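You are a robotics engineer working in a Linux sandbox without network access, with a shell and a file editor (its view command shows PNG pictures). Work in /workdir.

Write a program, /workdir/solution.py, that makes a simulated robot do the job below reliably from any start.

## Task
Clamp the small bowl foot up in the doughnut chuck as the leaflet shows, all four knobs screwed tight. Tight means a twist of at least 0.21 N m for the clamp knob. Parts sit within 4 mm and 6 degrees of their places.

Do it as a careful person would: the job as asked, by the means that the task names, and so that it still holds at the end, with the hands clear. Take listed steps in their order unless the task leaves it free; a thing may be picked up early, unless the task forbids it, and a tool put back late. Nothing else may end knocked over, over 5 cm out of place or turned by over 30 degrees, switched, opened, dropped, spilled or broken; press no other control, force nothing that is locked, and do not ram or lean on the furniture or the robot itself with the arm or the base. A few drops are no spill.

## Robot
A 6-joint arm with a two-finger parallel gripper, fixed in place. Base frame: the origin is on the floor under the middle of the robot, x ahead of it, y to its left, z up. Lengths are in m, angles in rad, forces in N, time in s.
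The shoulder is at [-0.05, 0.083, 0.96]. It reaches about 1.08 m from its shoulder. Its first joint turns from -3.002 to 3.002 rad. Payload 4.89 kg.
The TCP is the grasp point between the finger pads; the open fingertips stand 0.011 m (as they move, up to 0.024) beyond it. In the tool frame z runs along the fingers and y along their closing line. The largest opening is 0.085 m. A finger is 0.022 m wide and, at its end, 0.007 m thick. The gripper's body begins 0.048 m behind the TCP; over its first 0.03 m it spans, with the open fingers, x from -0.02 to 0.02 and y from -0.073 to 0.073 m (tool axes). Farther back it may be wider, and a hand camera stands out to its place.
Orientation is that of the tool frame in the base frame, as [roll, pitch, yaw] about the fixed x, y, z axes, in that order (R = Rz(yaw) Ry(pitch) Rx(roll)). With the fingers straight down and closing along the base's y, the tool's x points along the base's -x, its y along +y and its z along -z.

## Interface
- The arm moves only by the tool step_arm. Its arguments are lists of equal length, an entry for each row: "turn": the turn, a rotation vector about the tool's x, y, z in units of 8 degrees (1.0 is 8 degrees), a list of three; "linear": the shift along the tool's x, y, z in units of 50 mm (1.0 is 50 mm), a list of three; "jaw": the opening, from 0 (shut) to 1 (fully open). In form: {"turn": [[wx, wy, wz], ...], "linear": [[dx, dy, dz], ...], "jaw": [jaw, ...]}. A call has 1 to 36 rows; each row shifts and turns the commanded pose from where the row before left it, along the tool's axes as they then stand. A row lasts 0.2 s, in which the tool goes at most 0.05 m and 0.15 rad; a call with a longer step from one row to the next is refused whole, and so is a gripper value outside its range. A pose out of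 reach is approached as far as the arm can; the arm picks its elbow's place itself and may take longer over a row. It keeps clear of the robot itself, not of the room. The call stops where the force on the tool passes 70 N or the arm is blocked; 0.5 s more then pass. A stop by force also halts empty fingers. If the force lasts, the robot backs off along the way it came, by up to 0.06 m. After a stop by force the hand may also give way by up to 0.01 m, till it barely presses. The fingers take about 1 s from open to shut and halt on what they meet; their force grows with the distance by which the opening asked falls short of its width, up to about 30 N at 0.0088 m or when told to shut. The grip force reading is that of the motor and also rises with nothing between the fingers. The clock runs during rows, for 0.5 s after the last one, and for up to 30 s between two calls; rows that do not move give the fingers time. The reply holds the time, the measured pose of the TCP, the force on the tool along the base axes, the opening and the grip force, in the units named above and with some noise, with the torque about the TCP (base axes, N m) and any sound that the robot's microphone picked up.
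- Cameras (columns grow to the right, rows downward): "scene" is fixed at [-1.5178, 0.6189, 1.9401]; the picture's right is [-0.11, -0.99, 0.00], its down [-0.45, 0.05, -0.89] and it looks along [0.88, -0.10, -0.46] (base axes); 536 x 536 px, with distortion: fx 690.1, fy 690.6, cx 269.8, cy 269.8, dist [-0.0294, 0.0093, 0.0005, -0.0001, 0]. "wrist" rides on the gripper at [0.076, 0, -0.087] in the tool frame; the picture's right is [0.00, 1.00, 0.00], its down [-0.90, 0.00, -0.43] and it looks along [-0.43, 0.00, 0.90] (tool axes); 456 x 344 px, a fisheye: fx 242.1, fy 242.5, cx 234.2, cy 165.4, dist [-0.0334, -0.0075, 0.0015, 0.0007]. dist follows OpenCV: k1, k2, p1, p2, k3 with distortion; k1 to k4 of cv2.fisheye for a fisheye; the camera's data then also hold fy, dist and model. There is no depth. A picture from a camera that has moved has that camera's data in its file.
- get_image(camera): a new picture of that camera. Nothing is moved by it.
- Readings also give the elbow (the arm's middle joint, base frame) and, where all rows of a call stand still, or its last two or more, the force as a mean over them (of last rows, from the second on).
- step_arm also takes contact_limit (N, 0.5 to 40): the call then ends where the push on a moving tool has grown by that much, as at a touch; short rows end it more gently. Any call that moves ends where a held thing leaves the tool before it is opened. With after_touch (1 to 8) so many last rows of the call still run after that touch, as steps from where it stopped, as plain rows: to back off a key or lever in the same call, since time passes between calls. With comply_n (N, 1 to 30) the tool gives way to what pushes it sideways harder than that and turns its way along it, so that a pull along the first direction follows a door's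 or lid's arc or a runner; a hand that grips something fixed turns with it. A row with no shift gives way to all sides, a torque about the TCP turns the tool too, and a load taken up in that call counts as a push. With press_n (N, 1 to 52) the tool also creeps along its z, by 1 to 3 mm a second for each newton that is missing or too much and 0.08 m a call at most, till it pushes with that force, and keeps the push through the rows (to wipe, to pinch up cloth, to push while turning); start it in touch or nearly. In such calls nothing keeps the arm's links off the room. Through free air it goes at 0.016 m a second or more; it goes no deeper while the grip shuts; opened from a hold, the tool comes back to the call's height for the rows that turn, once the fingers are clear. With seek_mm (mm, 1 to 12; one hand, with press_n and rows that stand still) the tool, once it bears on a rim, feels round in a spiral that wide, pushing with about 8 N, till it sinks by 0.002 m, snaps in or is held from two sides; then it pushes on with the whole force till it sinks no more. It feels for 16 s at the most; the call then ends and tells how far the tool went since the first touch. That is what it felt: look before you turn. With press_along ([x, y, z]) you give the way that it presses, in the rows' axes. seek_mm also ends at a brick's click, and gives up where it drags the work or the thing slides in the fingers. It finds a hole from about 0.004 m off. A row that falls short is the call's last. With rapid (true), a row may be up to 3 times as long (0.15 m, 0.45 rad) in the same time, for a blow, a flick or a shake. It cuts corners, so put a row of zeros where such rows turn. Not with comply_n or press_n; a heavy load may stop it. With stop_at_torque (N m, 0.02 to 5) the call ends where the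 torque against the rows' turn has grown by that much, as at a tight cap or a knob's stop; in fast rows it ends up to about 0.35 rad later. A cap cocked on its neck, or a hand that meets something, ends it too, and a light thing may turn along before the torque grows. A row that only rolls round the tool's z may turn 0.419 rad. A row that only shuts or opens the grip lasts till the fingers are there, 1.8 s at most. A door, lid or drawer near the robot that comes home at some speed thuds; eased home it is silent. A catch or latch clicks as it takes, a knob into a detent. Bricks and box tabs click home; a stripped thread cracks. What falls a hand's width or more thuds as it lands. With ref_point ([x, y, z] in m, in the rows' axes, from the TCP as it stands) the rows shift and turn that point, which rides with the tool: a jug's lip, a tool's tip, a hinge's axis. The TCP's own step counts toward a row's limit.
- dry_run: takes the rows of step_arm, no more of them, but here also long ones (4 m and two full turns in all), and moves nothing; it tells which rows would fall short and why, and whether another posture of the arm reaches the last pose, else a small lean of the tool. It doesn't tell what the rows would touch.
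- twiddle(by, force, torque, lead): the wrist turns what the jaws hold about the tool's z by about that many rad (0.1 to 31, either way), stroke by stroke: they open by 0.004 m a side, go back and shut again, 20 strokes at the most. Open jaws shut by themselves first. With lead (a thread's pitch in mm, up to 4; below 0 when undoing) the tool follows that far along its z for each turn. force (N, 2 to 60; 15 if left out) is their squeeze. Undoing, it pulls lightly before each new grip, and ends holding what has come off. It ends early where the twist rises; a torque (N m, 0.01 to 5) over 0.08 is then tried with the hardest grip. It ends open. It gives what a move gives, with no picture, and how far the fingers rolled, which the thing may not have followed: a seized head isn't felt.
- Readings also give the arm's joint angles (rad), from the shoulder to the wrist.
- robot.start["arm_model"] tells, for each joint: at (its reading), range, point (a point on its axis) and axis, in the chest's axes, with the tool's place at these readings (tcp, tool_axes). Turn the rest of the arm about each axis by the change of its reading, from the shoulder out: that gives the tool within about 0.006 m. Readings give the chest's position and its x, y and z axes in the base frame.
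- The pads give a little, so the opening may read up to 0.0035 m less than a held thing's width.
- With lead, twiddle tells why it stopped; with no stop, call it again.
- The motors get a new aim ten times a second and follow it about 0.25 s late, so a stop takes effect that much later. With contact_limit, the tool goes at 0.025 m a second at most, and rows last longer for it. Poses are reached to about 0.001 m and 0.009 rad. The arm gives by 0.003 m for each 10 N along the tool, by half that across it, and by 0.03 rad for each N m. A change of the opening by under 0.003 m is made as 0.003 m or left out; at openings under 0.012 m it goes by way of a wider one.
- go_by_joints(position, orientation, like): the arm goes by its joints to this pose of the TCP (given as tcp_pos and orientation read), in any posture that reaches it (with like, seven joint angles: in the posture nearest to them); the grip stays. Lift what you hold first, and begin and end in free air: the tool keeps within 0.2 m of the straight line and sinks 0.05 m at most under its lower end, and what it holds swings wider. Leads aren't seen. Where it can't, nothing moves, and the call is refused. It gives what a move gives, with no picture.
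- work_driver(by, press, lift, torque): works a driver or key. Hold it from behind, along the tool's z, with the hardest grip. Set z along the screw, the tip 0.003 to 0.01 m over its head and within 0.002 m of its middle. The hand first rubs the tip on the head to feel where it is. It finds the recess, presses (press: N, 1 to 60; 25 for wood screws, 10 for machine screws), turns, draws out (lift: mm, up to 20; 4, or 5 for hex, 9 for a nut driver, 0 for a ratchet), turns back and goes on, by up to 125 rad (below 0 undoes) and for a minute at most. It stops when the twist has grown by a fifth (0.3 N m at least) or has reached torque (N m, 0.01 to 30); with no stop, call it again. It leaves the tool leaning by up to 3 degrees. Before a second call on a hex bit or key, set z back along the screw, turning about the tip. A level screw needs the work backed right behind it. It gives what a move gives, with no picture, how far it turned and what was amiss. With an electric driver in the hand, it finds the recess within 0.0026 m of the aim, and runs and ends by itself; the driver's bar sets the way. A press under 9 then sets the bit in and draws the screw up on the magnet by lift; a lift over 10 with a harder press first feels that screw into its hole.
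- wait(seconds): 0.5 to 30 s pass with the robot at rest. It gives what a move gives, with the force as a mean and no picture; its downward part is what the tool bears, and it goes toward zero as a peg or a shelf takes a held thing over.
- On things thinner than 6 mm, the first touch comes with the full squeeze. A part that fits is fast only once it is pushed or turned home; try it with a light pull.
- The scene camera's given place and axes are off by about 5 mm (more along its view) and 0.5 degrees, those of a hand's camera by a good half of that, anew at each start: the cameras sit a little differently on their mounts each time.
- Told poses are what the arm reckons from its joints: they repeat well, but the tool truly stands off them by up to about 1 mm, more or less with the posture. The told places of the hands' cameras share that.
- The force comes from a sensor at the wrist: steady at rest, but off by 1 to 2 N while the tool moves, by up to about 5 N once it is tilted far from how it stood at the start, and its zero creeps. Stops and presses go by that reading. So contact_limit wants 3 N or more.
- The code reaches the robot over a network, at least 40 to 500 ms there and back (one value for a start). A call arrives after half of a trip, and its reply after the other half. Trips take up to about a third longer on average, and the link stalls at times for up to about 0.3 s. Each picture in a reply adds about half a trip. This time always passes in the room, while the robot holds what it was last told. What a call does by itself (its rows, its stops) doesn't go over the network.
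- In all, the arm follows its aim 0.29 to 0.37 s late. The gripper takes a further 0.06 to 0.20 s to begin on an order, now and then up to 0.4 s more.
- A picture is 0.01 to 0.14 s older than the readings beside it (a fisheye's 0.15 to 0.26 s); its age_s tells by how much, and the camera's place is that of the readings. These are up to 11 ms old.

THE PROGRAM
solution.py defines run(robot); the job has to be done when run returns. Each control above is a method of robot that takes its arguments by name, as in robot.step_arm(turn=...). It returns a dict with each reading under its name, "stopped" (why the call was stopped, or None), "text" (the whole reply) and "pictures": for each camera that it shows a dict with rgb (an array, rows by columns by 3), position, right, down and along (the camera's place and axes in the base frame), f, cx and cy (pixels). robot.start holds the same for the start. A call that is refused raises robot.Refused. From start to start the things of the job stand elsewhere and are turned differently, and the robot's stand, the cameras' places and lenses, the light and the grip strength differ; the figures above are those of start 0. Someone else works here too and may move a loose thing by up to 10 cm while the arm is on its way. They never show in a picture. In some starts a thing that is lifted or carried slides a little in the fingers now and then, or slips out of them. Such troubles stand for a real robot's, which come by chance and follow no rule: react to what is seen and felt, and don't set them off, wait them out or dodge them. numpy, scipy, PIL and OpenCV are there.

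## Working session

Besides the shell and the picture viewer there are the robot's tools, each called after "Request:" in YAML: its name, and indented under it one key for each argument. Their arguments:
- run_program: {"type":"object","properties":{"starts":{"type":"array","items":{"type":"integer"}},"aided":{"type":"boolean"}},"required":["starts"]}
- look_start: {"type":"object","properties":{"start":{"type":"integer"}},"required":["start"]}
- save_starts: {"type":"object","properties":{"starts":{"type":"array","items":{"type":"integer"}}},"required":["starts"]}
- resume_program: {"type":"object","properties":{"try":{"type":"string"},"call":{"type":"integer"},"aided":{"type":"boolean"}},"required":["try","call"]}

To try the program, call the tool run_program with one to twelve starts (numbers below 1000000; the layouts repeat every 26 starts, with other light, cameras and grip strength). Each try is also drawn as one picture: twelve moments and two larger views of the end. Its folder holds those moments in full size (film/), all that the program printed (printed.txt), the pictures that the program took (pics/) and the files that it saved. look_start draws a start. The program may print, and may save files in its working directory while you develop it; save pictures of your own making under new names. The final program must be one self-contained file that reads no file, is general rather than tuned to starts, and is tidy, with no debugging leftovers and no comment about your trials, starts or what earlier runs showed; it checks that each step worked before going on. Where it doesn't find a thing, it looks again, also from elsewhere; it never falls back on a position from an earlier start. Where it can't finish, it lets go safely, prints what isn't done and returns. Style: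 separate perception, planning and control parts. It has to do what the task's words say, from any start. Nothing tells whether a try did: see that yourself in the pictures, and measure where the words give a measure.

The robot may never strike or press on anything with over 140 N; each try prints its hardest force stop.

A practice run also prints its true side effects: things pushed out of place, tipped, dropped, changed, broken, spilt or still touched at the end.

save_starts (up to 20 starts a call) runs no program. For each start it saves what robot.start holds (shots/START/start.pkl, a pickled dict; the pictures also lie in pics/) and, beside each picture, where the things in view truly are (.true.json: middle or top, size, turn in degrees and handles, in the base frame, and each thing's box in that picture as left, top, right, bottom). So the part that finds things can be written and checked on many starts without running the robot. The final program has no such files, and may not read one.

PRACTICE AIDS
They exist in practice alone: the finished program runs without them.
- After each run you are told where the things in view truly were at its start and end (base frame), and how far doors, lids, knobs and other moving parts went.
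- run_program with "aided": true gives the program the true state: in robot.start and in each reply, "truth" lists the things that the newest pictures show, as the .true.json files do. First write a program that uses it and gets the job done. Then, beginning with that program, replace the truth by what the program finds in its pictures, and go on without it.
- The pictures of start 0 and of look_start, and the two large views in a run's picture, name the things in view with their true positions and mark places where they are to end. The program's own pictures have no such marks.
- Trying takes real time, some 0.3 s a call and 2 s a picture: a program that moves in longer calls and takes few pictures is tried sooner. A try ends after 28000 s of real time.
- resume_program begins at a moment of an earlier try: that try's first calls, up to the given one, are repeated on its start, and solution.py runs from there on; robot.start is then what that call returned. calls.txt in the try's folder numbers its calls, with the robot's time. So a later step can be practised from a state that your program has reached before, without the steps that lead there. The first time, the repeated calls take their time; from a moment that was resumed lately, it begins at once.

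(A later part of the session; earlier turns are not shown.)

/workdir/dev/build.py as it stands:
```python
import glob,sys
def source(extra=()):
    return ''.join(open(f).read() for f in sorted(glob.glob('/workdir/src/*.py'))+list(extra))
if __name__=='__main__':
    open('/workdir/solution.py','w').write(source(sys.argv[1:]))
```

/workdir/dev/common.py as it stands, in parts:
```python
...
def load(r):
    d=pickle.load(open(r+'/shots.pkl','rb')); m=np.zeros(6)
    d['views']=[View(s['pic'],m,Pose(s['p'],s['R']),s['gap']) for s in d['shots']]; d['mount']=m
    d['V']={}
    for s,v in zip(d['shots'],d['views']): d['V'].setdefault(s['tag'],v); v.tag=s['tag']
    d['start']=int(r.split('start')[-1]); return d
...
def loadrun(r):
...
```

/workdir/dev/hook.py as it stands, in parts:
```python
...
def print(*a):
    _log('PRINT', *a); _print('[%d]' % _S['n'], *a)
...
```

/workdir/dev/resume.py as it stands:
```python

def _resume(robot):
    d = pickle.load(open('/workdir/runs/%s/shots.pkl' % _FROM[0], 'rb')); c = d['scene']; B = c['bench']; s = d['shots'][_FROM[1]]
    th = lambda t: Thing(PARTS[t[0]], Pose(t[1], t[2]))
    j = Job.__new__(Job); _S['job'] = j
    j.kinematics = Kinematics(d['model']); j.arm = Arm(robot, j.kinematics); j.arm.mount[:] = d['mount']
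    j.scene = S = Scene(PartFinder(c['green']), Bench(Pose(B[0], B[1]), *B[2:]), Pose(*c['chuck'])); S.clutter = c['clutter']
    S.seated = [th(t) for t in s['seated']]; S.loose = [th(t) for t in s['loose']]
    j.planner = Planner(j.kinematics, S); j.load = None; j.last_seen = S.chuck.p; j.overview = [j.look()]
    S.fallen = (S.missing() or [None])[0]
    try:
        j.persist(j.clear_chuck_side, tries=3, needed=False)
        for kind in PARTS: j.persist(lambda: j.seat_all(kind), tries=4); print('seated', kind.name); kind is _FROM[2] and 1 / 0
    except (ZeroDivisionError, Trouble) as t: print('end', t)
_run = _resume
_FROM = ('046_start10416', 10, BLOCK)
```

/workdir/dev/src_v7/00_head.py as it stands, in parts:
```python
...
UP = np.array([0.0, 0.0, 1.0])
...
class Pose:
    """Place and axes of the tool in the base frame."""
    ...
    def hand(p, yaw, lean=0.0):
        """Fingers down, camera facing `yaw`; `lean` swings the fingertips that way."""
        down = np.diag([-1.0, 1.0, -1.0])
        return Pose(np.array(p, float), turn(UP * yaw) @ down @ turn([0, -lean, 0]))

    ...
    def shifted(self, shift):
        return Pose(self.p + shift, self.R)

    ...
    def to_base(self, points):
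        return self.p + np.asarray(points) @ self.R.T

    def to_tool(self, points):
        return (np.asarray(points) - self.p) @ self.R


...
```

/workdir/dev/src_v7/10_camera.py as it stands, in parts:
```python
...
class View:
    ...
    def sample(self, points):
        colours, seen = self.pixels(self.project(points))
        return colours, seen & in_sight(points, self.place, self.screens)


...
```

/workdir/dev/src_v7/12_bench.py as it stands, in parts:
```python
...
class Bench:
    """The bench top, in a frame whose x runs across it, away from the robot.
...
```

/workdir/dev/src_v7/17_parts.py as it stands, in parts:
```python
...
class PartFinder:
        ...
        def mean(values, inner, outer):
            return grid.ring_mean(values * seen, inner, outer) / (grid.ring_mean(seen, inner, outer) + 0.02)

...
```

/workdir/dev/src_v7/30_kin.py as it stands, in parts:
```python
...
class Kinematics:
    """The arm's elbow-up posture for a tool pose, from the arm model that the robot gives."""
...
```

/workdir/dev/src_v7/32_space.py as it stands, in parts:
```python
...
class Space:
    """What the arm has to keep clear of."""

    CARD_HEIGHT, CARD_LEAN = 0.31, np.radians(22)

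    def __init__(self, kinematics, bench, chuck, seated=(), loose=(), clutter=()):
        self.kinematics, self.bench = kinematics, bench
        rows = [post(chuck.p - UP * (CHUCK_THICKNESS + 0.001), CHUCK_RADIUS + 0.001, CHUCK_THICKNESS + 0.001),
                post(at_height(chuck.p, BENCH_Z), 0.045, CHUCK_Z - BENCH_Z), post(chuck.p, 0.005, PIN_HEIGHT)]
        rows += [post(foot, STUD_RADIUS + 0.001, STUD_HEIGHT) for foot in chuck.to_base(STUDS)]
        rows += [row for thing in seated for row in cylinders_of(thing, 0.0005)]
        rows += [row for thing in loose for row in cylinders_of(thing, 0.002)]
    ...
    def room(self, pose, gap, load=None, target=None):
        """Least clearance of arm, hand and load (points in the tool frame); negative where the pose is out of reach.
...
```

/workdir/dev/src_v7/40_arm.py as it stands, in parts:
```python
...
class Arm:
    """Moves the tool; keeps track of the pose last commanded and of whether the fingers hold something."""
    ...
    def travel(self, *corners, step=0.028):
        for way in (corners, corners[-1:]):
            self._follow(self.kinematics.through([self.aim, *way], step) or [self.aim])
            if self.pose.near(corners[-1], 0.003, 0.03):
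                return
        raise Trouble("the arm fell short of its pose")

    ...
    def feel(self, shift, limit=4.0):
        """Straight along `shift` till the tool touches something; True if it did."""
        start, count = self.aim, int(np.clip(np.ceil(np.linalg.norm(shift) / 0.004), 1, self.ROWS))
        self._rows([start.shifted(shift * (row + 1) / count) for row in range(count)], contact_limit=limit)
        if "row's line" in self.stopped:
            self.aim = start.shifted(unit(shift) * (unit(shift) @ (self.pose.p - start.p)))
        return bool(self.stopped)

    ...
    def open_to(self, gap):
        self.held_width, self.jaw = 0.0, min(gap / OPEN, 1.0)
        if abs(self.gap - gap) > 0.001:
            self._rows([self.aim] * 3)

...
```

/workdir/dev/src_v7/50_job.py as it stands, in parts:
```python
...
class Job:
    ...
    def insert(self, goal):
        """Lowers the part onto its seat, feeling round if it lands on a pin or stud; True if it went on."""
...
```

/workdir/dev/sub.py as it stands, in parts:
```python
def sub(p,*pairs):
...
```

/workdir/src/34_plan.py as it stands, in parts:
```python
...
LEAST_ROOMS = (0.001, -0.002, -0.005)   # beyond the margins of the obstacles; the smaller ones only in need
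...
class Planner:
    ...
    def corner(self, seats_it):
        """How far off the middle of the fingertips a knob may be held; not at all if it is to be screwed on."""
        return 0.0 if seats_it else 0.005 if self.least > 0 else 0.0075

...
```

View /workdir/runs/048_start10416/film.png

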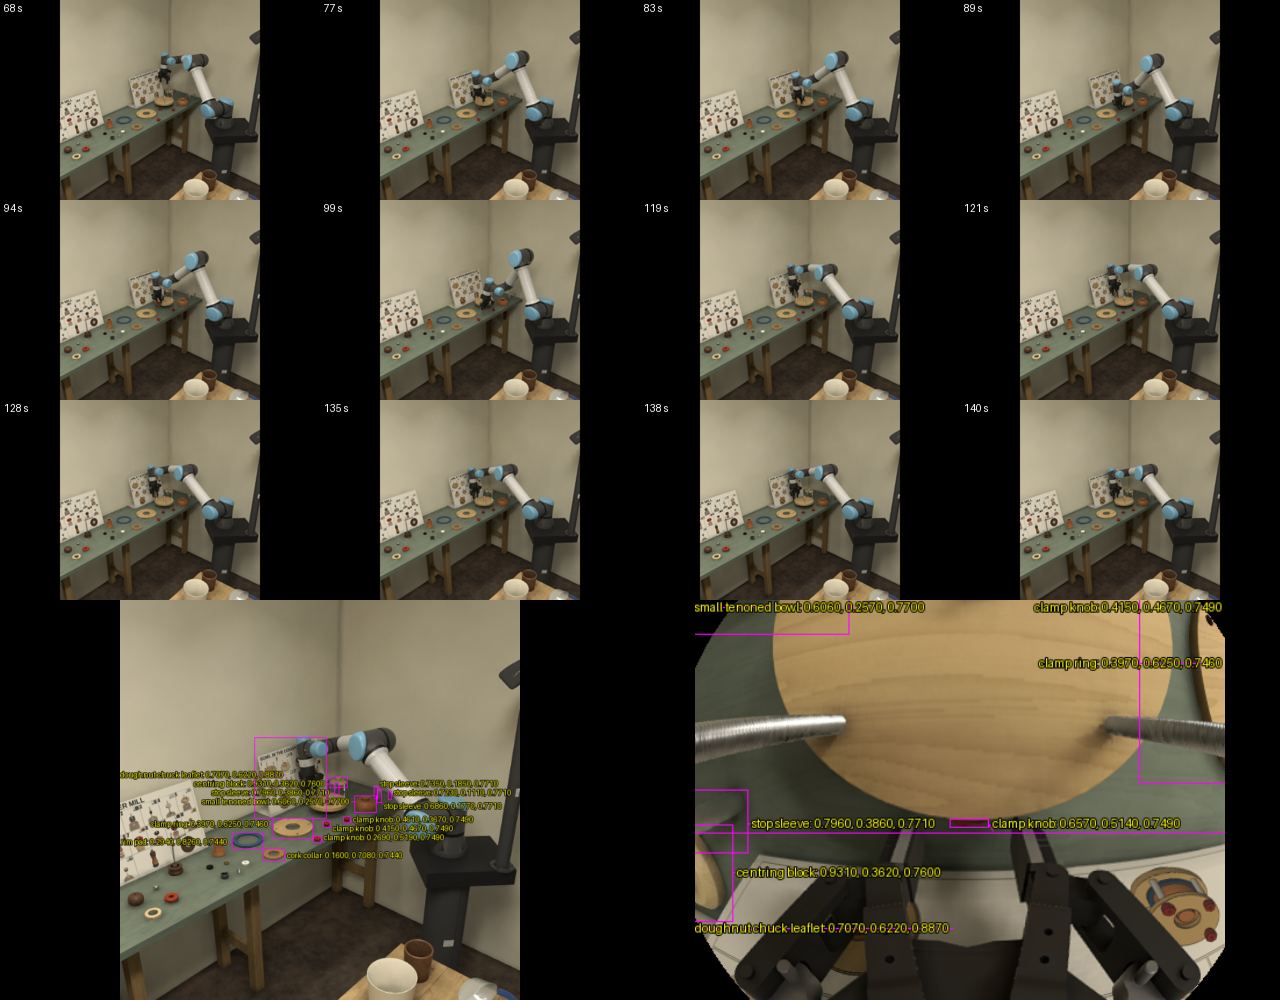

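```bash
cd /workdir && cat src/00_head.py | sed -n 20,121p; cat > dev/peek.py <<'EOF'

def run(robot):
    d = pickle.load(open('/workdir/runs/046_start10416/shots.pkl', 'rb')); c = d['scene']; B = c['bench']
    K = Kinematics(d['model']); arm = Arm(robot, K); bench = Bench(Pose(B[0], B[1]), *B[2:]); print(bench.cards, bench.low, bench.high)
    F = bench.frame
    sp = Space(K, bench, Pose(*c['chuck']))
    arm.travel(arm.aim.shifted(0.15 * UP))
    arm.open_to(0.03)
    for yaw, lean, z in ((0, -10, 0.12), (0, 0, 0.12), (0, 10, 0.12), (0, 20, 0.12), (0, 30, 0.12), (0, 20, 0.15), (30, 20, 0.12), (-30, 20, 0.12), (90, 0, 0.12)):
        pose = Pose.hand(F.to_base([0.04, 0.14, z]), bench.yaw + np.radians(yaw), np.radians(SIGN * lean))
        arm.travel(pose)
        f0 = np.array(robot.wait(seconds=0.5)['ft_force']); 
        arm.feel(F.R @ [0.16, 0, 0], 3)
        r = robot.wait(seconds=0.5)
        print(yaw, lean, 'at', np.round(F.to_tool(arm.pose.p), 4), 'axis', np.round(F.R.T @ arm.pose.R[:, 2], 2), 'F', np.round(F.R.T @ (r['ft_force'] - f0), 1), 'M', np.round(F.R.T @ r['moment'], 2), 'model room %.4f' % sp.room(arm.pose, 0.03), arm.stopped[:40])
        arm.travel(pose)
import pickle
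SIGN = 1
EOF
python3 - <<'EOF'
import sys; sys.path.insert(0,'/workdir/dev')
import build
exec(build.source())
print(Pose.hand(np.zeros(3),0,0.2).R)
EOF
```

```text
from scipy.spatial.transform import Rotation

UP = np.array([0.0, 0.0, 1.0])
BENCH_Z = 0.74


class Trouble(Exception):
    """A step did not work; the message says what was seen or felt."""


class Slipped(Trouble):
    """The part that was held is no longer in the fingers."""


class Hopeless(Trouble):
    """Trying again would not help."""


# A fit to a picture that shows too little fails inside numpy or OpenCV; that is a trouble like any other.
TROUBLES = (Trouble, ValueError, IndexError, cv2.error)


def unit(vector):
    return vector / np.maximum(np.linalg.norm(vector, axis=-1, keepdims=True), 1e-12)


def wrap(angle, period=2 * np.pi):
    return (angle + period / 2) % period - period / 2


def heading(angle):
    """Level unit vector (or vectors) at this angle from the base's x."""
    return np.stack([np.cos(angle), np.sin(angle), np.zeros_like(angle)], -1)


def bearing(vector):
    return np.arctan2(vector[1], vector[0])


def at_height(point, z):
    return np.array([point[0], point[1], z])


def apart(a, b):
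    """Level distance between two points."""
    return float(np.hypot(a[0] - b[0], a[1] - b[1]))


def angle_between(a, b):
    return float(np.arctan2(np.linalg.norm(np.cross(a, b)), a @ b))


def turn(rotation_vector):
    return Rotation.from_rotvec(rotation_vector).as_matrix()


def turn_vector(matrix):
    return Rotation.from_matrix(matrix).as_rotvec()


@dataclass
class Pose:
    """Place and axes of the tool in the base frame."""
    p: np.ndarray
    R: np.ndarray

    @staticmethod
    def hand(p, yaw, lean=0.0):
        """Fingers down, camera facing `yaw`; `lean` swings the fingertips that way."""
        down = np.diag([-1.0, 1.0, -1.0])
        return Pose(np.array(p, float), turn(UP * yaw) @ down @ turn([0, -lean, 0]))

    @property
    def yaw(self):
        return bearing(self.R[:, 1]) - np.pi / 2

    def shifted(self, shift):
        return Pose(self.p + shift, self.R)

    def nudged(self, twist):
        """Shifted by twist[:3] and turned about its own origin by twist[3:], both in base axes."""
        return Pose(self.p + twist[:3], turn(twist[3:]) @ self.R)

    def near(self, other, distance, angle):
        return np.linalg.norm(self.p - other.p) < distance and np.trace(self.R.T @ other.R) > 1 + 2 * np.cos(angle)

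    def __matmul__(self, other):
        return Pose(self.to_base(other.p), self.R @ other.R)

    def inverse(self):
        return Pose(-self.p @ self.R, self.R.T)

    def to_base(self, points):
        return self.p + np.asarray(points) @ self.R.T

    def to_tool(self, points):
        return (np.asarray(points) - self.p) @ self.R


def standing(place, yaw=0.0):
    """Frame of a thing that stands level."""
    return Pose(np.array(place, float), turn(UP * yaw))
[[-0.98006658  0.          0.19866933]
 [ 0.          1.          0.        ]
 [-0.19866933  0.         -0.98006658]]
```

```bash
cd /workdir && sed -i 's/^SIGN = 1/SIGN = -1/' dev/peek.py && python3 dev/build.py dev/peek.py
```

```text
(no output)
```

Request:
resume_program:
  try: "047_start10416"
  call: 43

```text
start 10416: the program ran to its end; ended at 223 s after 49 calls; force stops 0; side effects: none; picture: runs/049_start10416/film.png
truly, at the start (base frame, m): centring block middle [0.931, 0.362, 0.76], turned -71.0 degrees; rim pad middle [0.294, 0.826, 0.744], turned 66.0 degrees; small tenoned bowl middle [0.606, 0.257, 0.77], turned -50.0 degrees; cork collar middle [0.16, 0.708, 0.744], turned -164.0 degrees; clamp ring middle [0.397, 0.625, 0.746], turned -30.0 degrees; stop sleeve middle [0.686, 0.177, 0.771], turned -39.0 degrees; stop sleeve middle [0.723, 0.111, 0.771], turned -94.0 degrees; stop sleeve middle [0.796, 0.386, 0.771], turned -81.0 degrees; stop sleeve middle [0.735, 0.185, 0.771], turned 170.0 degrees; clamp knob middle [0.485, 0.495, 0.749], turned 150.0 degrees; clamp knob middle [0.461, 0.367, 0.749], turned -79.0 degrees; clamp knob middle [0.269, 0.519, 0.749], turned 126.0 degrees; shaft guide middle [0.091, 0.822, 0.744], turned -45.0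 degrees; mill spring middle [0.027, 0.843, 0.748], turned -45.0 degrees; ring burr middle [-0.005, 0.896, 0.749], turned -45.0 degrees; brass spacer middle [0.098, 0.899, 0.744], turned -45.0 degrees
truly, at the end (base frame, m): centring block middle [0.931, 0.362, 0.76], turned -71.0 degrees; rim pad middle [0.294, 0.826, 0.744], turned 66.0 degrees; small tenoned bowl middle [0.606, 0.257, 0.77], turned -50.0 degrees; cork collar middle [0.16, 0.708, 0.744], turned -164.0 degrees; clamp ring middle [0.397, 0.625, 0.746], turned -30.0 degrees; stop sleeve middle [0.686, 0.177, 0.771], turned -39.0 degrees; stop sleeve middle [0.723, 0.111, 0.771], turned -94.0 degrees; stop sleeve middle [0.796, 0.386, 0.771], turned -81.0 degrees; stop sleeve middle [0.735, 0.185, 0.771], turned 170.0 degrees; clamp knob middle [0.657, 0.514, 0.749], turned -63.0 degrees; clamp knob middle [0.415, 0.467, 0.749], turned -135.0 degrees; clamp knob middle [0.461, 0.367, 0.749], turned -79.0 degrees; clamp knob middle [0.269, 0.519, 0.749], turned 126.0 degrees; doughnut chuck leaflet middle [0.708, 0.621, 0.887], turned -45.0 degrees
[(np.float64(0.14499999999999996), np.float64(-0.185), np.float64(0.25)), (np.float64(0.14499999999999988), np.float64(0.6400000000000001), np.float64(0.945))] [-0.2  -0.39] [0.265 0.99 ]
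0 -10 at [0.1568 0.1402 0.1197] axis [ 0.17 -0.01 -0.98] F [ 0.1 -0.1 -0.4] M [ 0.01 -0.08  0.  ] model room 0.0085 stopped in row 28: the force on the tool
0 0 at [0.1577 0.1406 0.1193] axis [-0.  0. -1.] F [-0.4 -0.4  0.6] M [ 0.08 -0.11 -0.01] model room 0.0097 stopped in row 29: the force on the tool
0 10 at [0.136  0.1405 0.1203] axis [-0.18 -0.   -0.98] F [-0.4  0.1  0.4] M [ 0.12 -0.23 -0.03] model room 0.0136 stopped in row 24: the force on the tool
0 20 at [0.1326 0.1403 0.1201] axis [-0.33 -0.   -0.95] F [-1.8  1.3  1.2] M [ 0.04 -0.47  0.  ] model room -0.0100 stopped in row 23: the force on the tool
0 30 at [0.0865 0.1401 0.1195] axis [-0.5   0.   -0.87] F [-0.3  0.3 -1.1] M [ 0.14 -0.31 -0.11] model room -0.0100 
0 20 at [0.1278 0.1403 0.1502] axis [-0.33 -0.   -0.95] F [-0.8  0.2  1.2] M [ 0.16 -0.39 -0.07] model room -0.0100 
30 20 at [0.1311 0.1411 0.1212] axis [-0.28 -0.17 -0.95] F [-2.   0.6  0.1] M [ 0.07 -0.37  0.05] model room 0.0063 stopped in row 23: the force on the tool
-30 20 at [0.1343 0.1409 0.1208] axis [-0.28  0.17 -0.95] F [-0.9  0.5  1.4] M [ 0.01 -0.33 -0.04] model room 0.0026 stopped in row 23: the force on the tool
90 0 at [0.1365 0.1404 0.121 ] axis [ 0.01 -0.   -1.  ] F [-1.8 -0.4  1.2] M [ 0.02 -0.32  0.  ] model room 0.0032 stopped in row 24: the force on the tool
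```

```bash
cd /workdir && cat dev/common.py && sed -n 60,110p src/10_camera.py
```

```text
import sys,glob,pickle,json,time
sys.path.insert(0,'/workdir/dev')
import build
import os
exec(compile(open(os.environ['SRC']).read() if 'SRC' in os.environ else build.source(),'src','exec'),globals())
np.set_printoptions(precision=4,suppress=True,linewidth=200)
RUNS=sorted(glob.glob('/workdir/runs/00[89]_*')+glob.glob('/workdir/runs/010_*'),key=lambda r:int(r.split('start')[-1])%26)
def load(r):
    d=pickle.load(open(r+'/shots.pkl','rb')); m=np.zeros(6)
    d['views']=[View(s['pic'],m,Pose(s['p'],s['R']),s['gap']) for s in d['shots']]; d['mount']=m
    d['V']={}
    for s,v in zip(d['shots'],d['views']): d['V'].setdefault(s['tag'],v); v.tag=s['tag']
    d['start']=int(r.split('start')[-1]); return d
def save(name,im,sc=1):
    im=np.clip(im,0,255).astype(np.uint8)
    if sc!=1: im=cv2.resize(im,None,fx=sc,fy=sc,interpolation=cv2.INTER_CUBIC)
    cv2.imwrite('/workdir/view/'+name+'.png',im[...,::-1] if im.ndim==3 else im)
def tile(L,n):
    L=list(L)
    while len(L)%n:L.append(np.zeros_like(L[0]))
    return np.vstack([np.hstack(L[i:i+n]) for i in range(0,len(L),n)])
def loadc(r):
    d=load(r); c=pickle.load(open('/workdir/dev/calib.pkl','rb'))[r]; d['mount'][:]=c[:6]; d['frame']=standing(c[6:9],c[9]); d['bench']=bench_tint(d['V']['first']); return d
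def truth_of(d,n): return [np.array(t['centre']) for t in d['truth'] if n in t['name'].split() and ('stop' in t['name'] or n!='sleeve') and ('clamp' in t['name'] or n not in('knob','ring'))]
def crop(v,P,h=40,sc=5):
    c=v.project(P); M=np.array([[-sc,0,sc*(c[0]+h)],[0,-sc,sc*(c[1]+h)]],float)
    return cv2.warpAffine(v.rgb,M,(int(2*h*sc),int(2*h*sc)),flags=cv2.INTER_CUBIC)
NAMES={BLOCK:'block',PAD:'pad',BOWL:'bowl',COLLAR:'collar',SLEEVE:'sleeve',RING:'ring',KNOB:'knob'}
KIN=Kinematics(pickle.load(open('/workdir/shots/0/start.pkl','rb')))
def scene_of(d,truth=True):
    b=d['bench']; V=[d['V'][k] for k in ('s0','s1','s2','s3','s4')]
    S=Scene(PartFinder(b),measure_bench(V+[d['V']['first']],b,d['frame'].p,d['yaw']),d['frame'])
    for v in V: v.screens=S.screens()
    S.update(V)
    for k in PARTS:
        for t in truth_of(d,NAMES[k]):
            if all(apart(t,q.middle)>.01 for q in S.loose_of(k)): S.loose.append(Thing(k,standing(at_height(t,.74))))
    S.note_clutter(V); return S
def loadrun(r):
    d=pickle.load(open(glob.glob('/workdir/runs/'+r+'*')[0]+'/shots.pkl','rb')); c=d['scene']; B=c['bench']
    th=lambda t:t and Thing(PARTS[t[0]],Pose(t[1],t[2]))
    d['finder']=PartFinder(c['green'])
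    def scene(i):
        s=d['shots'][i]; S=Scene(d['finder'],Bench(Pose(B[0],B[1]),*B[2:]),Pose(*c['chuck'])); S.clutter=c['clutter']
        S.seated=[th(t) for t in s['seated'] or []]; S.loose=[th(t) for t in s['loose'] or []]; return S
    def view(i):
        s=d['shots'][i]; pic=dict(s['pic']); pic['rgb']=cv2.imdecode(pic['rgb'],1)
        v=View(pic,d['mount'],Pose(s['p'],s['R']),s['gap']); v.screens=scene(i).screens(); v.tag=s['tag']; v.load=th(s['load']); v.truth=s['truth']; return v
    d['view']=view; d['sc']=scene; return d
def overlay(v,P,found,h=60,sc=4,frame=None):
    im=np.ascontiguousarray(np.clip(crop(v,P,h,sc)*1.3,0,255).astype(np.uint8)); c=v.project(P)
    for e in found:
        for q in e.spots: cv2.circle(im,tuple(int(x) for x in sc*(c+h-q)),1,(0,255,0),-1)
        if frame is not None and len(e.points):
            for q in v.project(frame.to_base(e.points)): cv2.circle(im,tuple(int(x) for x in sc*(c+h-q)),1,(255,255,0),-1)
    return im
        # Taken from the tool's pose, a hand camera's place agrees best with where the fingers are.
        self.told_place = np.array(picture["position"], float) if tool is None else tool.to_base(CAMERA)
        axes = np.array([picture["right"], picture["down"], picture["along"]], float)
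        self.told_axes = Rotation.from_matrix(axes.T).as_matrix()
        self.focal = np.array([picture["f"], picture["fy"]], float)
        self.centre = np.array([picture["cx"], picture["cy"]], float) - 0.5
        self.dist = np.array(picture["dist"], float)
        self.fisheye = picture["model"] == "fisheye"
        self.usable = self._usable_pixels()

    @property
    def place(self):
        return self.told_place + self.told_axes @ self.mount[:3]

    @property
    def axes(self):
        return self.told_axes @ turn(self.mount[3:])

    def _usable_pixels(self):
        """1 where a pixel shows the room, 0 on the picture's border and on the gripper."""
        height, width = self.rgb.shape[:2]
        usable = np.zeros((height, width), np.float32)
        usable[2:-2, 2:-2] = 1
        if self.tool is None:
            return usable
        spots = np.moveaxis(np.mgrid[0:width:2, 0:height:2], 0, -1) + 0.5
        hidden = np.linalg.norm(spots - self.centre, axis=-1) > self.focal[0]
        eye, rays = self.tool.to_tool(self.place), self.rays(spots) @ self.tool.R + 1e-12
        margin = 0.0015 if self.mount.any() else 0.004
        for low, high in hand_boxes(self.gap):
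            near, far = (low - margin - eye) / rays, (high + margin - eye) / rays
            hidden |= np.minimum(near, far).max(-1) < np.maximum(near, far).min(-1)
        return usable * ~np.kron(hidden.T, np.ones((2, 2), bool))[:height, :width]

    def _bend(self, value):
        """The lens's distortion of an angle (fisheye) or a slope (plain lens)."""
        k = self.dist
        return value * np.polyval([k[3], k[2], k[1], k[0], 1] if self.fisheye else [k[4], k[1], k[0], 1], value ** 2)

    def rays(self, spots):
        flat = (np.asarray(spots, float) - self.centre) / self.focal
        bent = np.maximum(np.linalg.norm(flat, axis=-1, keepdims=True), 1e-9)
        straight = bent
        for _ in range(5):
            straight = straight * bent / self._bend(straight)
        angle = straight if self.fisheye else np.arctan(straight)
        return np.concatenate([flat / bent * np.sin(angle), np.cos(angle)], -1) @ self.axes.T

    def project(self, points):
        local = (np.asarray(points, float) - self.place) @ self.axes
        flat, depth = local[..., :2], local[..., 2:]
```

```bash
cd /workdir && export OMP_NUM_THREADS=1 OPENBLAS_NUM_THREADS=1 && cat > dev/g1.py <<'EOF'
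exec(open('/workdir/dev/common.py').read())
for r in sys.argv[1:]:
    d=loadrun(r); n=[i for i,s in enumerate(d['shots']) if s['tag']=='survey']; S=d['sc'](n[-1]+1); F=S.bench.frame
    V=[d['view'](i) for i in n]
    ys=np.arange(-0.15,0.2,0.003); out=[]
    for z in (0.02,0.05,0.08,0.11,0.14,0.17,0.2,0.23):
        best=[]
        for x in np.arange(0.12,0.29,0.002):
            zz=z+np.arange(-0.015,0.0151,0.003)
            P=np.stack(np.broadcast_arrays(x+(zz[:,None]-z)*0.35,ys[None],zz[:,None]),-1)
            ims=[]
            for v in V:
                c,seen=v.sample(F.to_base(P)); g=np.log(c.mean(-1)+4); ims.append((g,seen))
            num=0;den=0
            for a in range(len(V)):
                for b in range(a):
                    m=ims[a][1]&ims[b][1]
                    if m.sum()>200 and np.linalg.norm(V[a].place-V[b].place)>0.05:
                        num+=np.corrcoef(ims[a][0][m],ims[b][0][m])[0,1]*m.sum(); den+=m.sum()
            best.append((num/max(den,1),x,den))
        q=max(best); out.append('%.2f:%.3f(%.2f)'%(z,q[1],q[0]))
    print(r,np.round(S.bench.cards[0],3),S.bench.high[0].round(3),*out)
EOF
python3 dev/g1.py 046_start10416 046_start10412 046_start10410 046_start10418
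```

```text
046_start10416 [ 0.145 -0.185  0.25 ] 0.265 0.02:0.148(0.95) 0.05:0.156(0.98) 0.08:0.166(0.96) 0.11:0.172(0.94) 0.14:0.180(0.95) 0.17:0.188(0.82) 0.20:0.154(0.87) 0.23:0.288(0.00)
046_start10412 [ 0.145 -0.165  0.265] 0.265 0.02:0.148(0.93) 0.05:0.154(0.98) 0.08:0.164(0.96) 0.11:0.172(0.94) 0.14:0.180(0.95) 0.17:0.188(0.83) 0.20:0.120(0.66) 0.23:0.288(0.00)Traceback (most recent call last):
  File "/workdir/dev/g1.py", line 3, in <module>
    d=loadrun(r); n=[i for i,s in enumerate(d['shots']) if s['tag']=='survey']; S=d['sc'](n[-1]+1); F=S.bench.frame
  File "<string>", line 40, in loadrun
IndexError: list index out of range
```

```bash
cd /workdir && export OMP_NUM_THREADS=1 OPENBLAS_NUM_THREADS=1 && ls -d runs/04[236]_* | tr '\n' ' '; L=$(ls -d runs/04[236]_* | sed 's/runs\///' | tr '\n' ' '); python3 dev/g1.py $L | cut -c1-170
```

```text
runs/042_start7802 runs/042_start7803 runs/042_start7804 runs/042_start7806 runs/042_start7807 runs/042_start7808 runs/042_start7809 runs/042_start7812 runs/042_start7813 runs/042_start7816 runs/042_start7818 runs/042_start7820 runs/043_start10400 runs/043_start10401 runs/043_start10405 runs/043_start10410 runs/043_start10411 runs/043_start10414 runs/043_start10415 runs/043_start10417 runs/043_start7821 runs/043_start7822 runs/043_start7824 runs/043_start7825 runs/046_start10402 runs/046_start10403 runs/046_start10404 runs/046_start10406 runs/046_start10407 runs/046_start10408 runs/046_start10409 runs/046_start10412 runs/046_start10413 runs/046_start10416 runs/046_start10418 runs/046_start10419 042_start7802 [ 0.135 -0.2    0.23 ] 0.265 0.02:0.142(0.93) 0.05:0.150(0.98) 0.08:0.158(0.96) 0.11:0.166(0.95) 0.14:0.174(0.95) 0.17:0.182(0.84) 0.20:0.188(0.98) 0.23:0.1
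042_start7803 [ 0.14  -0.165  0.265] 0.265 0.02:0.146(0.89) 0.05:0.154(0.98) 0.08:0.162(0.95) 0.11:0.170(0.92) 0.14:0.178(0.95) 0.17:0.186(0.86) 0.20:0.152(0.84) 0.23:0.2
042_start7804 [ 0.145 -0.165  0.265] 0.265 0.02:0.146(0.92) 0.05:0.154(0.97) 0.08:0.162(0.92) 0.11:0.170(0.90) 0.14:0.178(0.92) 0.17:0.186(0.85) 0.20:0.150(0.68) 0.23:0.2
042_start7806 [ 0.14  -0.16   0.265] 0.265 0.02:0.146(0.92) 0.05:0.154(0.98) 0.08:0.162(0.94) 0.11:0.172(0.91) 0.14:0.178(0.94) 0.17:0.186(0.89) 0.20:0.152(0.76) 0.23:0.2
042_start7807 [ 0.135 -0.105  0.31 ] 0.27 0.02:0.140(0.92) 0.05:0.148(0.95) 0.08:0.158(0.93) 0.11:0.164(0.92) 0.14:0.174(0.89) 0.17:0.180(0.89) 0.20:0.148(0.73) 0.23:0.28
042_start7808 [ 0.145 -0.165  0.265] 0.265 0.02:0.146(0.93) 0.05:0.154(0.98) 0.08:0.162(0.96) 0.11:0.170(0.94) 0.14:0.178(0.95) 0.17:0.186(0.92) 0.20:0.154(0.54) 0.23:0.2
042_start7809 [ 0.14  -0.16   0.265] 0.265 0.02:0.148(0.91) 0.05:0.154(0.98) 0.08:0.162(0.96) 0.11:0.170(0.94) 0.14:0.178(0.94) 0.17:0.182(0.56) 0.20:0.120(0.17) 0.23:0.2
042_start7812 [ 0.145 -0.2    0.265] 0.27 0.02:0.146(0.95) 0.05:0.154(0.98) 0.08:0.162(0.97) 0.11:0.170(0.95) 0.14:0.178(0.96) 0.17:0.186(0.91) 0.20:0.180(0.63) 0.23:0.28
042_start7813 [ 0.145 -0.09   0.33 ] 0.265 0.02:0.150(0.93) 0.05:0.158(0.97) 0.08:0.166(0.95) 0.11:0.174(0.93) 0.14:0.182(0.89) 0.17:0.192(0.86) 0.20:0.154(0.86) 0.23:0.2
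042_start7816 [ 0.145 -0.18   0.25 ] 0.265 0.02:0.148(0.94) 0.05:0.156(0.98) 0.08:0.164(0.95) 0.11:0.172(0.93) 0.14:0.180(0.95) 0.17:0.188(0.89) 0.20:0.154(0.62) 0.23:0.2
042_start7818 [ 0.145 -0.17   0.26 ] 0.27 0.02:0.146(0.93) 0.05:0.154(0.97) 0.08:0.162(0.94) 0.11:0.170(0.93) 0.14:0.178(0.94) 0.17:0.186(0.89) 0.20:0.152(0.72) 0.23:0.28
042_start7820 [ 0.14  -0.165  0.265] 0.265 0.02:0.146(0.94) 0.05:0.154(0.98) 0.08:0.162(0.96) 0.11:0.170(0.94) 0.14:0.178(0.94) 0.17:0.186(0.93) 0.20:0.156(0.45) 0.23:0.2
043_start10400 [ 0.14  -0.165  0.265] 0.265 0.02:0.146(0.93) 0.05:0.154(0.97) 0.08:0.162(0.93) 0.11:0.172(0.90) 0.14:0.178(0.92) 0.17:0.186(0.86) 0.20:0.152(0.76) 0.23:0.
043_start10401 [ 0.14  -0.16   0.265] 0.27 0.02:0.146(0.95) 0.05:0.154(0.98) 0.08:0.162(0.95) 0.11:0.170(0.93) 0.14:0.178(0.94) 0.17:0.188(0.90) 0.20:0.120(0.23) 0.23:0.2
043_start10405 [ 0.145 -0.16   0.265] 0.27 0.02:0.148(0.93) 0.05:0.158(0.97) 0.08:0.166(0.95) 0.11:0.174(0.93) 0.14:0.180(0.94) 0.17:0.190(0.88) 0.20:0.156(0.74) 0.23:0.2
043_start10410 [ 0.14  -0.155  0.26 ] 0.265 0.02:0.146(0.92) 0.05:0.154(0.96) 0.08:0.162(0.92) 0.11:0.172(0.92) 0.14:0.180(0.91) 0.17:0.190(0.91) 0.20:0.162(0.68) 0.23:0.
043_start10411 [ 0.14  -0.16   0.265] 0.265 0.02:0.146(0.93) 0.05:0.154(0.98) 0.08:0.162(0.94) 0.11:0.170(0.92) 0.14:0.178(0.94) 0.17:0.186(0.90) 0.20:0.152(0.71) 0.23:0.
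043_start10414 [ 0.145 -0.17   0.255] 0.265 0.02:0.148(0.94) 0.05:0.158(0.98) 0.08:0.166(0.95) 0.11:0.174(0.93) 0.14:0.182(0.95) 0.17:0.190(0.92) 0.20:0.156(0.82) 0.23:0.
043_start10415 [ 0.14  -0.165  0.26 ] 0.27 0.02:0.146(0.92) 0.05:0.154(0.97) 0.08:0.162(0.94) 0.11:0.170(0.91) 0.14:0.178(0.93) 0.17:0.186(0.87) 0.20:0.120(0.12) 0.23:0.2
043_start10417 [ 0.145 -0.17   0.265] 0.27 0.02:0.146(0.95) 0.05:0.154(0.98) 0.08:0.164(0.96) 0.11:0.170(0.95) 0.14:0.178(0.95) 0.17:0.186(0.88) 0.20:0.152(0.78) 0.23:0.2
043_start7821 [ 0.14 -0.17  0.26] 0.27 0.02:0.148(0.94) 0.05:0.156(0.98) 0.08:0.164(0.96) 0.11:0.172(0.95) 0.14:0.178(0.94) 0.17:0.188(0.90) 0.20:0.152(0.83) 0.23:0.288(0
043_start7822 [ 0.145 -0.145  0.28 ] 0.27 0.02:0.150(0.93) 0.05:0.158(0.97) 0.08:0.168(0.95) 0.11:0.174(0.94) 0.14:0.182(0.93) 0.17:0.192(0.91) 0.20:0.138(0.42) 0.23:0.28
043_start7824 [ 0.15  -0.17   0.255] 0.27 0.02:0.154(0.93) 0.05:0.162(0.97) 0.08:0.170(0.94) 0.11:0.178(0.92) 0.14:0.186(0.94) 0.17:0.194(0.87) 0.20:0.160(0.75) 0.23:0.28
043_start7825 [ 0.145 -0.17   0.265] 0.265 0.02:0.146(0.94) 0.05:0.154(0.98) 0.08:0.162(0.96) 0.11:0.170(0.94) 0.14:0.178(0.95) 0.17:0.186(0.94) 0.20:0.196(0.97) 0.23:0.2
046_start10402 [ 0.135 -0.2    0.23 ] 0.265 0.02:0.142(0.93) 0.05:0.150(0.98) 0.08:0.158(0.97) 0.11:0.166(0.95) 0.14:0.174(0.96) 0.17:0.182(0.91) 0.20:0.190(0.97) 0.23:0.
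046_start10403 [ 0.14  -0.165  0.26 ] 0.27 0.02:0.148(0.92) 0.05:0.156(0.98) 0.08:0.164(0.97) 0.11:0.170(0.95) 0.14:0.178(0.95) 0.17:0.186(0.86) 0.20:0.152(0.83) 0.23:0.2
046_start10404 [ 0.14  -0.16   0.265] 0.265 0.02:0.146(0.93) 0.05:0.154(0.98) 0.08:0.162(0.95) 0.11:0.170(0.93) 0.14:0.178(0.95) 0.17:0.188(0.94) 0.20:0.138(0.66) 0.23:0.
046_start10406 [ 0.14 -0.16  0.26] 0.265 0.02:0.148(0.95) 0.05:0.154(0.98) 0.08:0.162(0.96) 0.11:0.170(0.95) 0.14:0.178(0.95) 0.17:0.186(0.81) 0.20:0.152(0.84) 0.23:0.288
046_start10407 [ 0.135 -0.11   0.315] 0.275 0.02:0.138(0.91) 0.05:0.148(0.93) 0.08:0.156(0.92) 0.11:0.166(0.92) 0.14:0.172(0.89) 0.17:0.182(0.92) 0.20:0.144(0.59) 0.23:0.
046_start10408 [ 0.14  -0.17   0.265] 0.27 0.02:0.146(0.95) 0.05:0.154(0.98) 0.08:0.164(0.96) 0.11:0.170(0.94) 0.14:0.178(0.95) 0.17:0.186(0.91) 0.20:0.152(0.76) 0.23:0.2
046_start10409 [ 0.14  -0.165  0.265] 0.265 0.02:0.148(0.93) 0.05:0.154(0.98) 0.08:0.162(0.97) 0.11:0.170(0.95) 0.14:0.178(0.95) 0.17:0.186(0.90) 0.20:0.154(0.83) 0.23:0.
046_start10412 [ 0.145 -0.165  0.265] 0.265 0.02:0.148(0.93) 0.05:0.154(0.98) 0.08:0.164(0.96) 0.11:0.172(0.94) 0.14:0.180(0.95) 0.17:0.188(0.83) 0.20:0.120(0.66) 0.23:0.
046_start10413 [ 0.145 -0.09   0.33 ] 0.27 0.02:0.150(0.92) 0.05:0.158(0.97) 0.08:0.166(0.95) 0.11:0.174(0.93) 0.14:0.182(0.90) 0.17:0.192(0.86) 0.20:0.120(0.01) 0.23:0.2
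046_start10416 [ 0.145 -0.185  0.25 ] 0.265 0.02:0.148(0.95) 0.05:0.156(0.98) 0.08:0.166(0.96) 0.11:0.172(0.94) 0.14:0.180(0.95) 0.17:0.188(0.82) 0.20:0.154(0.87) 0.23:0.
046_start10418 [ 0.14  -0.17   0.265] 0.27 0.02:0.146(0.95) 0.05:0.154(0.98) 0.08:0.164(0.96) 0.11:0.170(0.95) 0.14:0.178(0.94) 0.17:0.188(0.90) 0.20:0.144(0.75) 0.23:0.2
046_start10419 [ 0.14  -0.16   0.265] 0.265 0.02:0.146(0.92) 0.05:0.154(0.98) 0.08:0.162(0.95) 0.11:0.170(0.92) 0.14:0.178(0.95) 0.17:0.186(0.89) 0.20:0.152(0.76) 0.23:0.
```

```bash
cd /workdir && export OMP_NUM_THREADS=1 OPENBLAS_NUM_THREADS=1 && python3 - <<'EOF'
exec(open('dev/sub.py').read())
sub('src/32_space.py', "0.31, np.radians(22)", "0.31, np.radians(15)")
EOF
cat dev/c8.py dev/e19.py dev/e17.py; (python3 dev/c8.py 0 > /tmp/c8_0.txt 2>&1 & python3 dev/c8.py 1 > /tmp/c8_1.txt 2>&1; wait); cat /tmp/c8_0.txt /tmp/c8_1.txt | cut -c1-200
```

```text
exec(open('/workdir/dev/replay.py').read().split("if __name__")[0])
exec(open('/workdir/dev/p1.py').read().split("if __name__")[0].split('\n',1)[1])
import os
runs=sorted((os.path.basename(r)[:-4] for r in glob.glob('/workdir/dev/sv/*.pkl')),key=lambda r:int(r.split('start')[1])%26); runs=list({int(r.split('start')[1])%26:r for r in runs}.values())[int(sys.argv[1])::2]
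for run in runs:
    S,V,P=cached(run); S.note_clutter(V[1:]); lay=int(run.split('start')[1])%26; t0=time.time()
    for t in mk(lay).loose:
        if all(apart(t.middle,q.middle)>0.012 for q in S.loose_of(t.kind)): S.loose.append(t)
    S.thin_clutter([])
    try: log=simulate(S)
    except Trouble as e: log=['TROUBLE',str(e)]
    print('%02d'%lay,run,'%.0fs'%(time.time()-t0),' '.join(log),flush=True)
exec(open('/workdir/dev/replay.py').read().split("if __name__")[0])
S,V,P=cached('039_start5216'); B=S.bench; S.loose=[]; Pl=Planner(KIN,S); sp=Pl.space(); print(B.cards[0])
t=Thing(KNOB,standing(B.frame.to_base([0.098,-0.003,0]),B.yaw))
pts,mg,bh=hand_points(0.044)
for lean in (0,4,8,12,16):
    R=[]
    for g,f in grips(t,np.radians(lean),0.0075):
        r=sp.least_room([g.shifted(-b*g.R[:,2]) for b in (0,0.015,0.035,0.07)],0.044,-1); R.append((r,g))
    R.sort(key=lambda x:-x[0])
    for r,g in R[:2]:
        q=g.to_base(pts); dc=cylinder_distance(q,sp.cylinders)-mg; da=sp.distance(q)-mg; card=np.where(da<dc-1e-9,da,1)
        bl=KIN.balls(g)
        print(lean,'room %.4f yaw %.0f'%(r,np.degrees(wrap(g.yaw-B.yaw))),'chuck %.4f'%dc.min(),pts[dc.argmin()],'card %.4f'%card.min(),pts[card.argmin()],'balls',bl and (sp.distance(bl[0])-bl[1])[3:].round(3))
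exec(open('/workdir/dev/replay.py').read().split("if __name__")[0])
run=sys.argv[1]; late=int(sys.argv[2])
S,V,P=cached(run); B=S.bench; S.loose=[]
if late:
    for k in PARTS[:-1]: S.seated+=[Thing(k,standing(s)) for s in S.free_seats(k)]
print(run,late,'stud bearing',np.degrees(wrap(bearing(S.chuck.R[:,0])-B.yaw,np.pi/2)).round())
for r in eval(sys.argv[3]):
    row=''; t0=time.time()
    for a in np.radians(eval(sys.argv[4])):
        t=Thing(KNOB,standing(B.frame.to_base([r*np.cos(a),r*np.sin(a),0])))
        S.loose=[t]; Pl=Planner(KIN,S); c='  ## '
        for ch,l in zip('.+!',LEAST_ROOMS):
            Pl.least=l
            p=Pl.plan_seating(t) or Pl.plan_shift(t)
            if p: c=' %s%02d '%(ch,round(np.degrees(p.lean))); break
        row+=c
    print('%.3f'%r,row,'%.0fs'%(time.time()-t0),flush=True)
00 026_start104 23s early knob>0 early knob>12/s20 bowl0/s20 sleeve12 sleeve24/s20
02 036_start184 20s bowl0/s20 ring0/s40
04 036_start186 23s early knob>0 block12 sleeve24/s20
06 039_start5206 32s early knob>12 sleeve24
08 039_start5208 25s block12 sleeve12 sleeve12 ring0/s40
10 025_start88 36s early knob>0 pad>35 sleeve12 sleeve24 sleeve12
12 024_start64 28s block12 bowl0/s20 sleeve12
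14 024_start66 21s sleeve12 sleeve24
16 024_start68 25s early knob>12/s20 early knob>0! block24 sleeve12 sleeve12
18 035_start174 33s sleeve12 sleeve24! ring0/s40
20 039_start5220 26s early knob>0 sleeve12 sleeve24
22 036_start178 23s early knob>0
24 036_start180 23s early knob>0 sleeve12 sleeve12 sleeve24 ring0/s40
01 037_start2601 30s early knob>0 pad>12 sleeve12 sleeve24
03 036_start185 24s sleeve12 sleeve24 ring0/s20
05 023_start57 26s early knob>0 sleeve35
07 023_start59 32s early knob>0 block0/s20 sleeve12 sleeve12 sleeve12 ring0/s40
09 023_start61 25s block12/s20 sleeve12 ring0/s20
11 039_start5211 29s early knob>24/s20 sleeve12 sleeve12 ring0/s20 knob>12
13 035_start169 29s block12 sleeve12 ring0/s20
15 025_start93 30s block>35 sleeve12 sleeve12 sleeve24 ring0/s20
17 035_start173 28s block>54 pad>12 sleeve12 sleeve24 sleeve24
19 039_start5219 29s early knob>0 sleeve12 sleeve12 ring0/s40
21 036_start177 29s early knob>0 bowl12 sleeve12 sleeve12
23 036_start179 25s early knob>0 sleeve12
25 036_start181 26s block>35 sleeve12 sleeve12 ring0/s40
```

```bash
cd /workdir && export OMP_NUM_THREADS=1 OPENBLAS_NUM_THREADS=1 && cat dev/src_v7/*.py > /tmp/v7.py && head -12 dev/replay.py && (SRC=/tmp/v7.py python3 dev/c8.py 0 > /tmp/c8_0o.txt 2>&1 & SRC=/tmp/v7.py python3 dev/c8.py 1 > /tmp/c8_1o.txt 2>&1; wait); for i in 0 1; do diff <(cut -d' ' -f1,4- /tmp/c8_${i}o.txt) <(cut -d' ' -f1,4- /tmp/c8_$i.txt) | grep '^[<>]'; done; cat dev/p1.py | head -60
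```

```text
exec(open('/workdir/dev/common.py').read())
def pics(run,mount):
    out=[]
    for f in sorted(glob.glob('/workdir/runs/%s/pics/*_wrist.png'%run))[1:]:
        p=json.load(open(f[:-4]+'.json')); p['rgb']=cv2.imread(f)[...,::-1].copy()
        C=Rotation.from_matrix(np.array([p['right'],p['down'],p['along']]).T).as_matrix()
        a=np.arctan2(0.43,0.9); T=np.array([[0,1,0],[-np.cos(a),0,-np.sin(a)],[-np.sin(a),0,np.cos(a)]]).T
        R=C@T.T; tool=Pose(np.array(p['position'])-R@CAMERA,R)
        out.append((p,tool))
    return out
def survey(run):
    mount=np.zeros(6); P=pics(run,mount); V=[View(p,mount,t,OPEN) for p,t in P[:7]]
< 11 early knob>24/s20 sleeve12 sleeve12 ring0/s20
> 11 early knob>24/s20 sleeve12 sleeve12 ring0/s20 knob>12
< 17 block>35 pad>12 sleeve12 sleeve24 sleeve24
> 17 block>54 pad>12 sleeve12 sleeve24 sleeve24
exec(open('/workdir/dev/common.py').read())
import copy
try: SC=pickle.load(open('/workdir/dev/scenes.pkl','rb'))
except FileNotFoundError:
    SC=[]
    for r in RUNS:
        S=scene_of(loadc(r)); SC.append(dict(b=S.finder.bench,bench=(S.bench.frame.p,S.bench.frame.R,S.bench.low,S.bench.high,S.bench.cards),chuck=(S.chuck.p,S.chuck.R),loose=[(PARTS.index(t.kind),t.frame.p,t.frame.R) for t in S.loose],clutter=S.clutter))
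        print(r[-2:],np.round(S.bench.cards,2).tolist(),[(*np.round(S.bench.frame.to_tool(c[0])[:2],2).tolist(),round(c[1],3)) for c in S.clutter if S.bench.frame.to_tool(c[0])[1]<.68])
    pickle.dump(SC,open('/workdir/dev/scenes.pkl','wb'))
def mk(i):
    c=SC[i]; B=c['bench']; S=Scene(PartFinder(c['b']),Bench(Pose(B[0],B[1]),*B[2:]),Pose(*c['chuck'])); S.clutter=c['clutter']
    S.loose=[Thing(PARTS[k],Pose(p,R)) for k,p,R in c['loose']]; return S
def lean(p): return round(np.degrees(angle_between(p.R[:,2],-UP)))
def simulate(S):
    P=Planner(KIN,S); log=[]; pose=Pose.hand(at_height(S.chuck.p,1.0),S.bench.yaw)
    def do(pk):
        nonlocal pose
        k=pk.thing.kind; P.space().route(pose,pk.hover,pk.width+OPENING); S.loose.remove(pk.thing); held=pk.grip.inverse()@pk.frame
        g=P.best_goal(P.space(),k,held,pk.goals); end=(g@held.inverse()).shifted(UP*P.entry(k,g))
        P.space().route(pk.exits[-1],end,pk.width,Thing(k,held).surface()); pose=end
        (S.seated if pk.seats_it else S.loose).append(Thing(k,g))
        sl=apart(pk.exits[-1].p,pk.grip.p)
        if P.least<0 or lean(pk.grip) or sl>0 or not pk.seats_it: log.append('%s%s%d%s'%(NAMES[k],'' if pk.seats_it else '>',lean(pk.grip),'/s%d'%(sl*1000+.5) if sl>0 else '')+'!'*(P.least<0))
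    for _ in range(8):
        pk=P.early_shift()
        if not pk: break
        log.append('early'); do(pk)
    for k in PARTS:
        n=0
        while S.free_seats(k):
            n+=1
            try: pk=P.next_pick(k)
            except Trouble: pk=None
            if not pk or n>9: log.append('STUCK %s %s'%(NAMES[k],[np.round(S.bench.frame.to_tool(t.middle)[:2],3).tolist() for t in S.loose_of(k)])); break
            do(pk)
    return log
if __name__=='__main__':
  for i in [int(a) for a in sys.argv[1:]] or range(26):
    t0=time.time()
    try: log=simulate(mk(i))
    except Trouble as e: log=['TROUBLE',str(e)]
    print(i,'%.0fs'%(time.time()-t0),' '.join(log),flush=True)
```

```bash
cd /workdir && export OMP_NUM_THREADS=1 OPENBLAS_NUM_THREADS=1 && for c in 0.0075 0.012; do sed "s/0.0075/$c/" dev/e19.py > /tmp/e19.py; echo corner $c; python3 /tmp/e19.py; done
```

```text
corner 0.0075
(np.float64(0.145), np.float64(-0.185), np.float64(0.25000000000000006))
0 room -0.0059 yaw 0 chuck -0.0059 [ 0.014   0.02   -0.0162] card 0.0108 [-0.053 -0.018 -0.083] balls [0.091 0.081 0.045 0.042]
0 room -0.0097 yaw 0 chuck -0.0097 [ 0.011   0.022  -0.0162] card 0.0180 [-0.053 -0.006 -0.083] balls [0.09  0.083 0.052 0.046]
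4 room -0.0031 yaw 0 chuck -0.0031 [ 0.014   0.02   -0.0162] card 0.0025 [-0.053  0.006 -0.083] balls [0.101 0.082 0.027 0.027]
4 room -0.0072 yaw -15 chuck -0.0072 [ 0.014  -0.02   -0.0162] card 0.0003 [-0.053  0.018 -0.083] balls [0.103 0.084 0.028 0.028]
8 room -0.0055 yaw 0 chuck -0.0010 [ 0.02    0.01   -0.0272] card -0.0055 [-0.053 -0.018 -0.083] balls [0.104 0.084 0.008 0.013]
8 room -0.0075 yaw 15 chuck -0.0059 [ 0.014   0.031  -0.0162] card -0.0075 [-0.053 -0.018 -0.083] balls [0.099 0.081 0.01  0.014]
12 room -0.0067 yaw 0 chuck -0.0067 [ 0.014   0.02   -0.0162] card -0.0033 [-0.053  0.006 -0.083] balls [ 0.108  0.09  -0.     0.009]
12 room -0.0089 yaw 0 chuck -0.0089 [ 0.0037  0.022  -0.0162] card 0.0416 [-0.053 -0.018 -0.083] balls [0.071 0.051 0.076 0.036]
16 room -0.0089 yaw -30 chuck -0.0089 [ 0.011  -0.036  -0.0162] card -0.0087 [-0.053  0.018 -0.083] balls [ 0.124  0.088 -0.009  0.002]
16 room -0.0093 yaw 30 chuck -0.0093 [ 0.0037  0.036  -0.0162] card -0.0087 [-0.053 -0.018 -0.083] balls [ 0.094  0.084 -0.009  0.002]
corner 0.012
(np.float64(0.145), np.float64(-0.185), np.float64(0.25000000000000006))
0 room -0.0023 yaw 0 chuck -0.0023 [ 0.02    0.01   -0.0272] card 0.0064 [-0.053 -0.018 -0.083] balls [0.092 0.08  0.041 0.037]
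0 room -0.0055 yaw -15 chuck -0.0055 [ 0.014  -0.02   -0.0162] card 0.0041 [-0.053  0.018 -0.083] balls [0.093 0.08  0.041 0.038]
4 room -0.0019 yaw 0 chuck -0.0019 [ 0.02    0.01   -0.0272] card -0.0019 [-0.053  0.006 -0.083] balls [0.102 0.081 0.022 0.023]
4 room -0.0040 yaw -15 chuck -0.0027 [ 0.014  -0.02   -0.0162] card -0.0040 [-0.053  0.018 -0.083] balls [0.105 0.083 0.023 0.024]
8 room -0.0088 yaw 0 chuck -0.0088 [-0.0037  0.022  -0.0162] card 0.0458 [-0.053 -0.018 -0.083] balls [0.076 0.057 0.076 0.035]
8 room -0.0088 yaw -180 chuck -0.0088 [ 0.0037  0.022  -0.0162] card 0.0084 [ 0.08   0.    -0.097] balls [0.076 0.057 0.076 0.035]
12 room -0.0067 yaw 0 chuck -0.0067 [ 0.014   0.02   -0.0162] card -0.0033 [-0.053  0.006 -0.083] balls [ 0.108  0.09  -0.     0.009]
12 room -0.0089 yaw 0 chuck -0.0089 [ 0.0037  0.022  -0.0162] card 0.0416 [-0.053 -0.018 -0.083] balls [0.071 0.051 0.076 0.036]
16 room -0.0089 yaw -30 chuck -0.0089 [ 0.011  -0.036  -0.0162] card -0.0087 [-0.053  0.018 -0.083] balls [ 0.124  0.088 -0.009  0.002]
16 room -0.0093 yaw 30 chuck -0.0093 [ 0.0037  0.036  -0.0162] card -0.0087 [-0.053 -0.018 -0.083] balls [ 0.094  0.084 -0.009  0.002]
```

```bash
cd /workdir && python3 - <<'EOF'
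exec(open('dev/sub.py').read())
sub('src/34_plan.py', "return 0.0 if seats_it else 0.005 if self.least > 0 else 0.0075", "return 0.0 if seats_it else np.interp(self.least, LEAST_ROOMS[::-1], (0.012, 0.0075, 0.005))")
EOF
python3 dev/build.py dev/hook.py dev/resume.py
```

```text
(no output)
```

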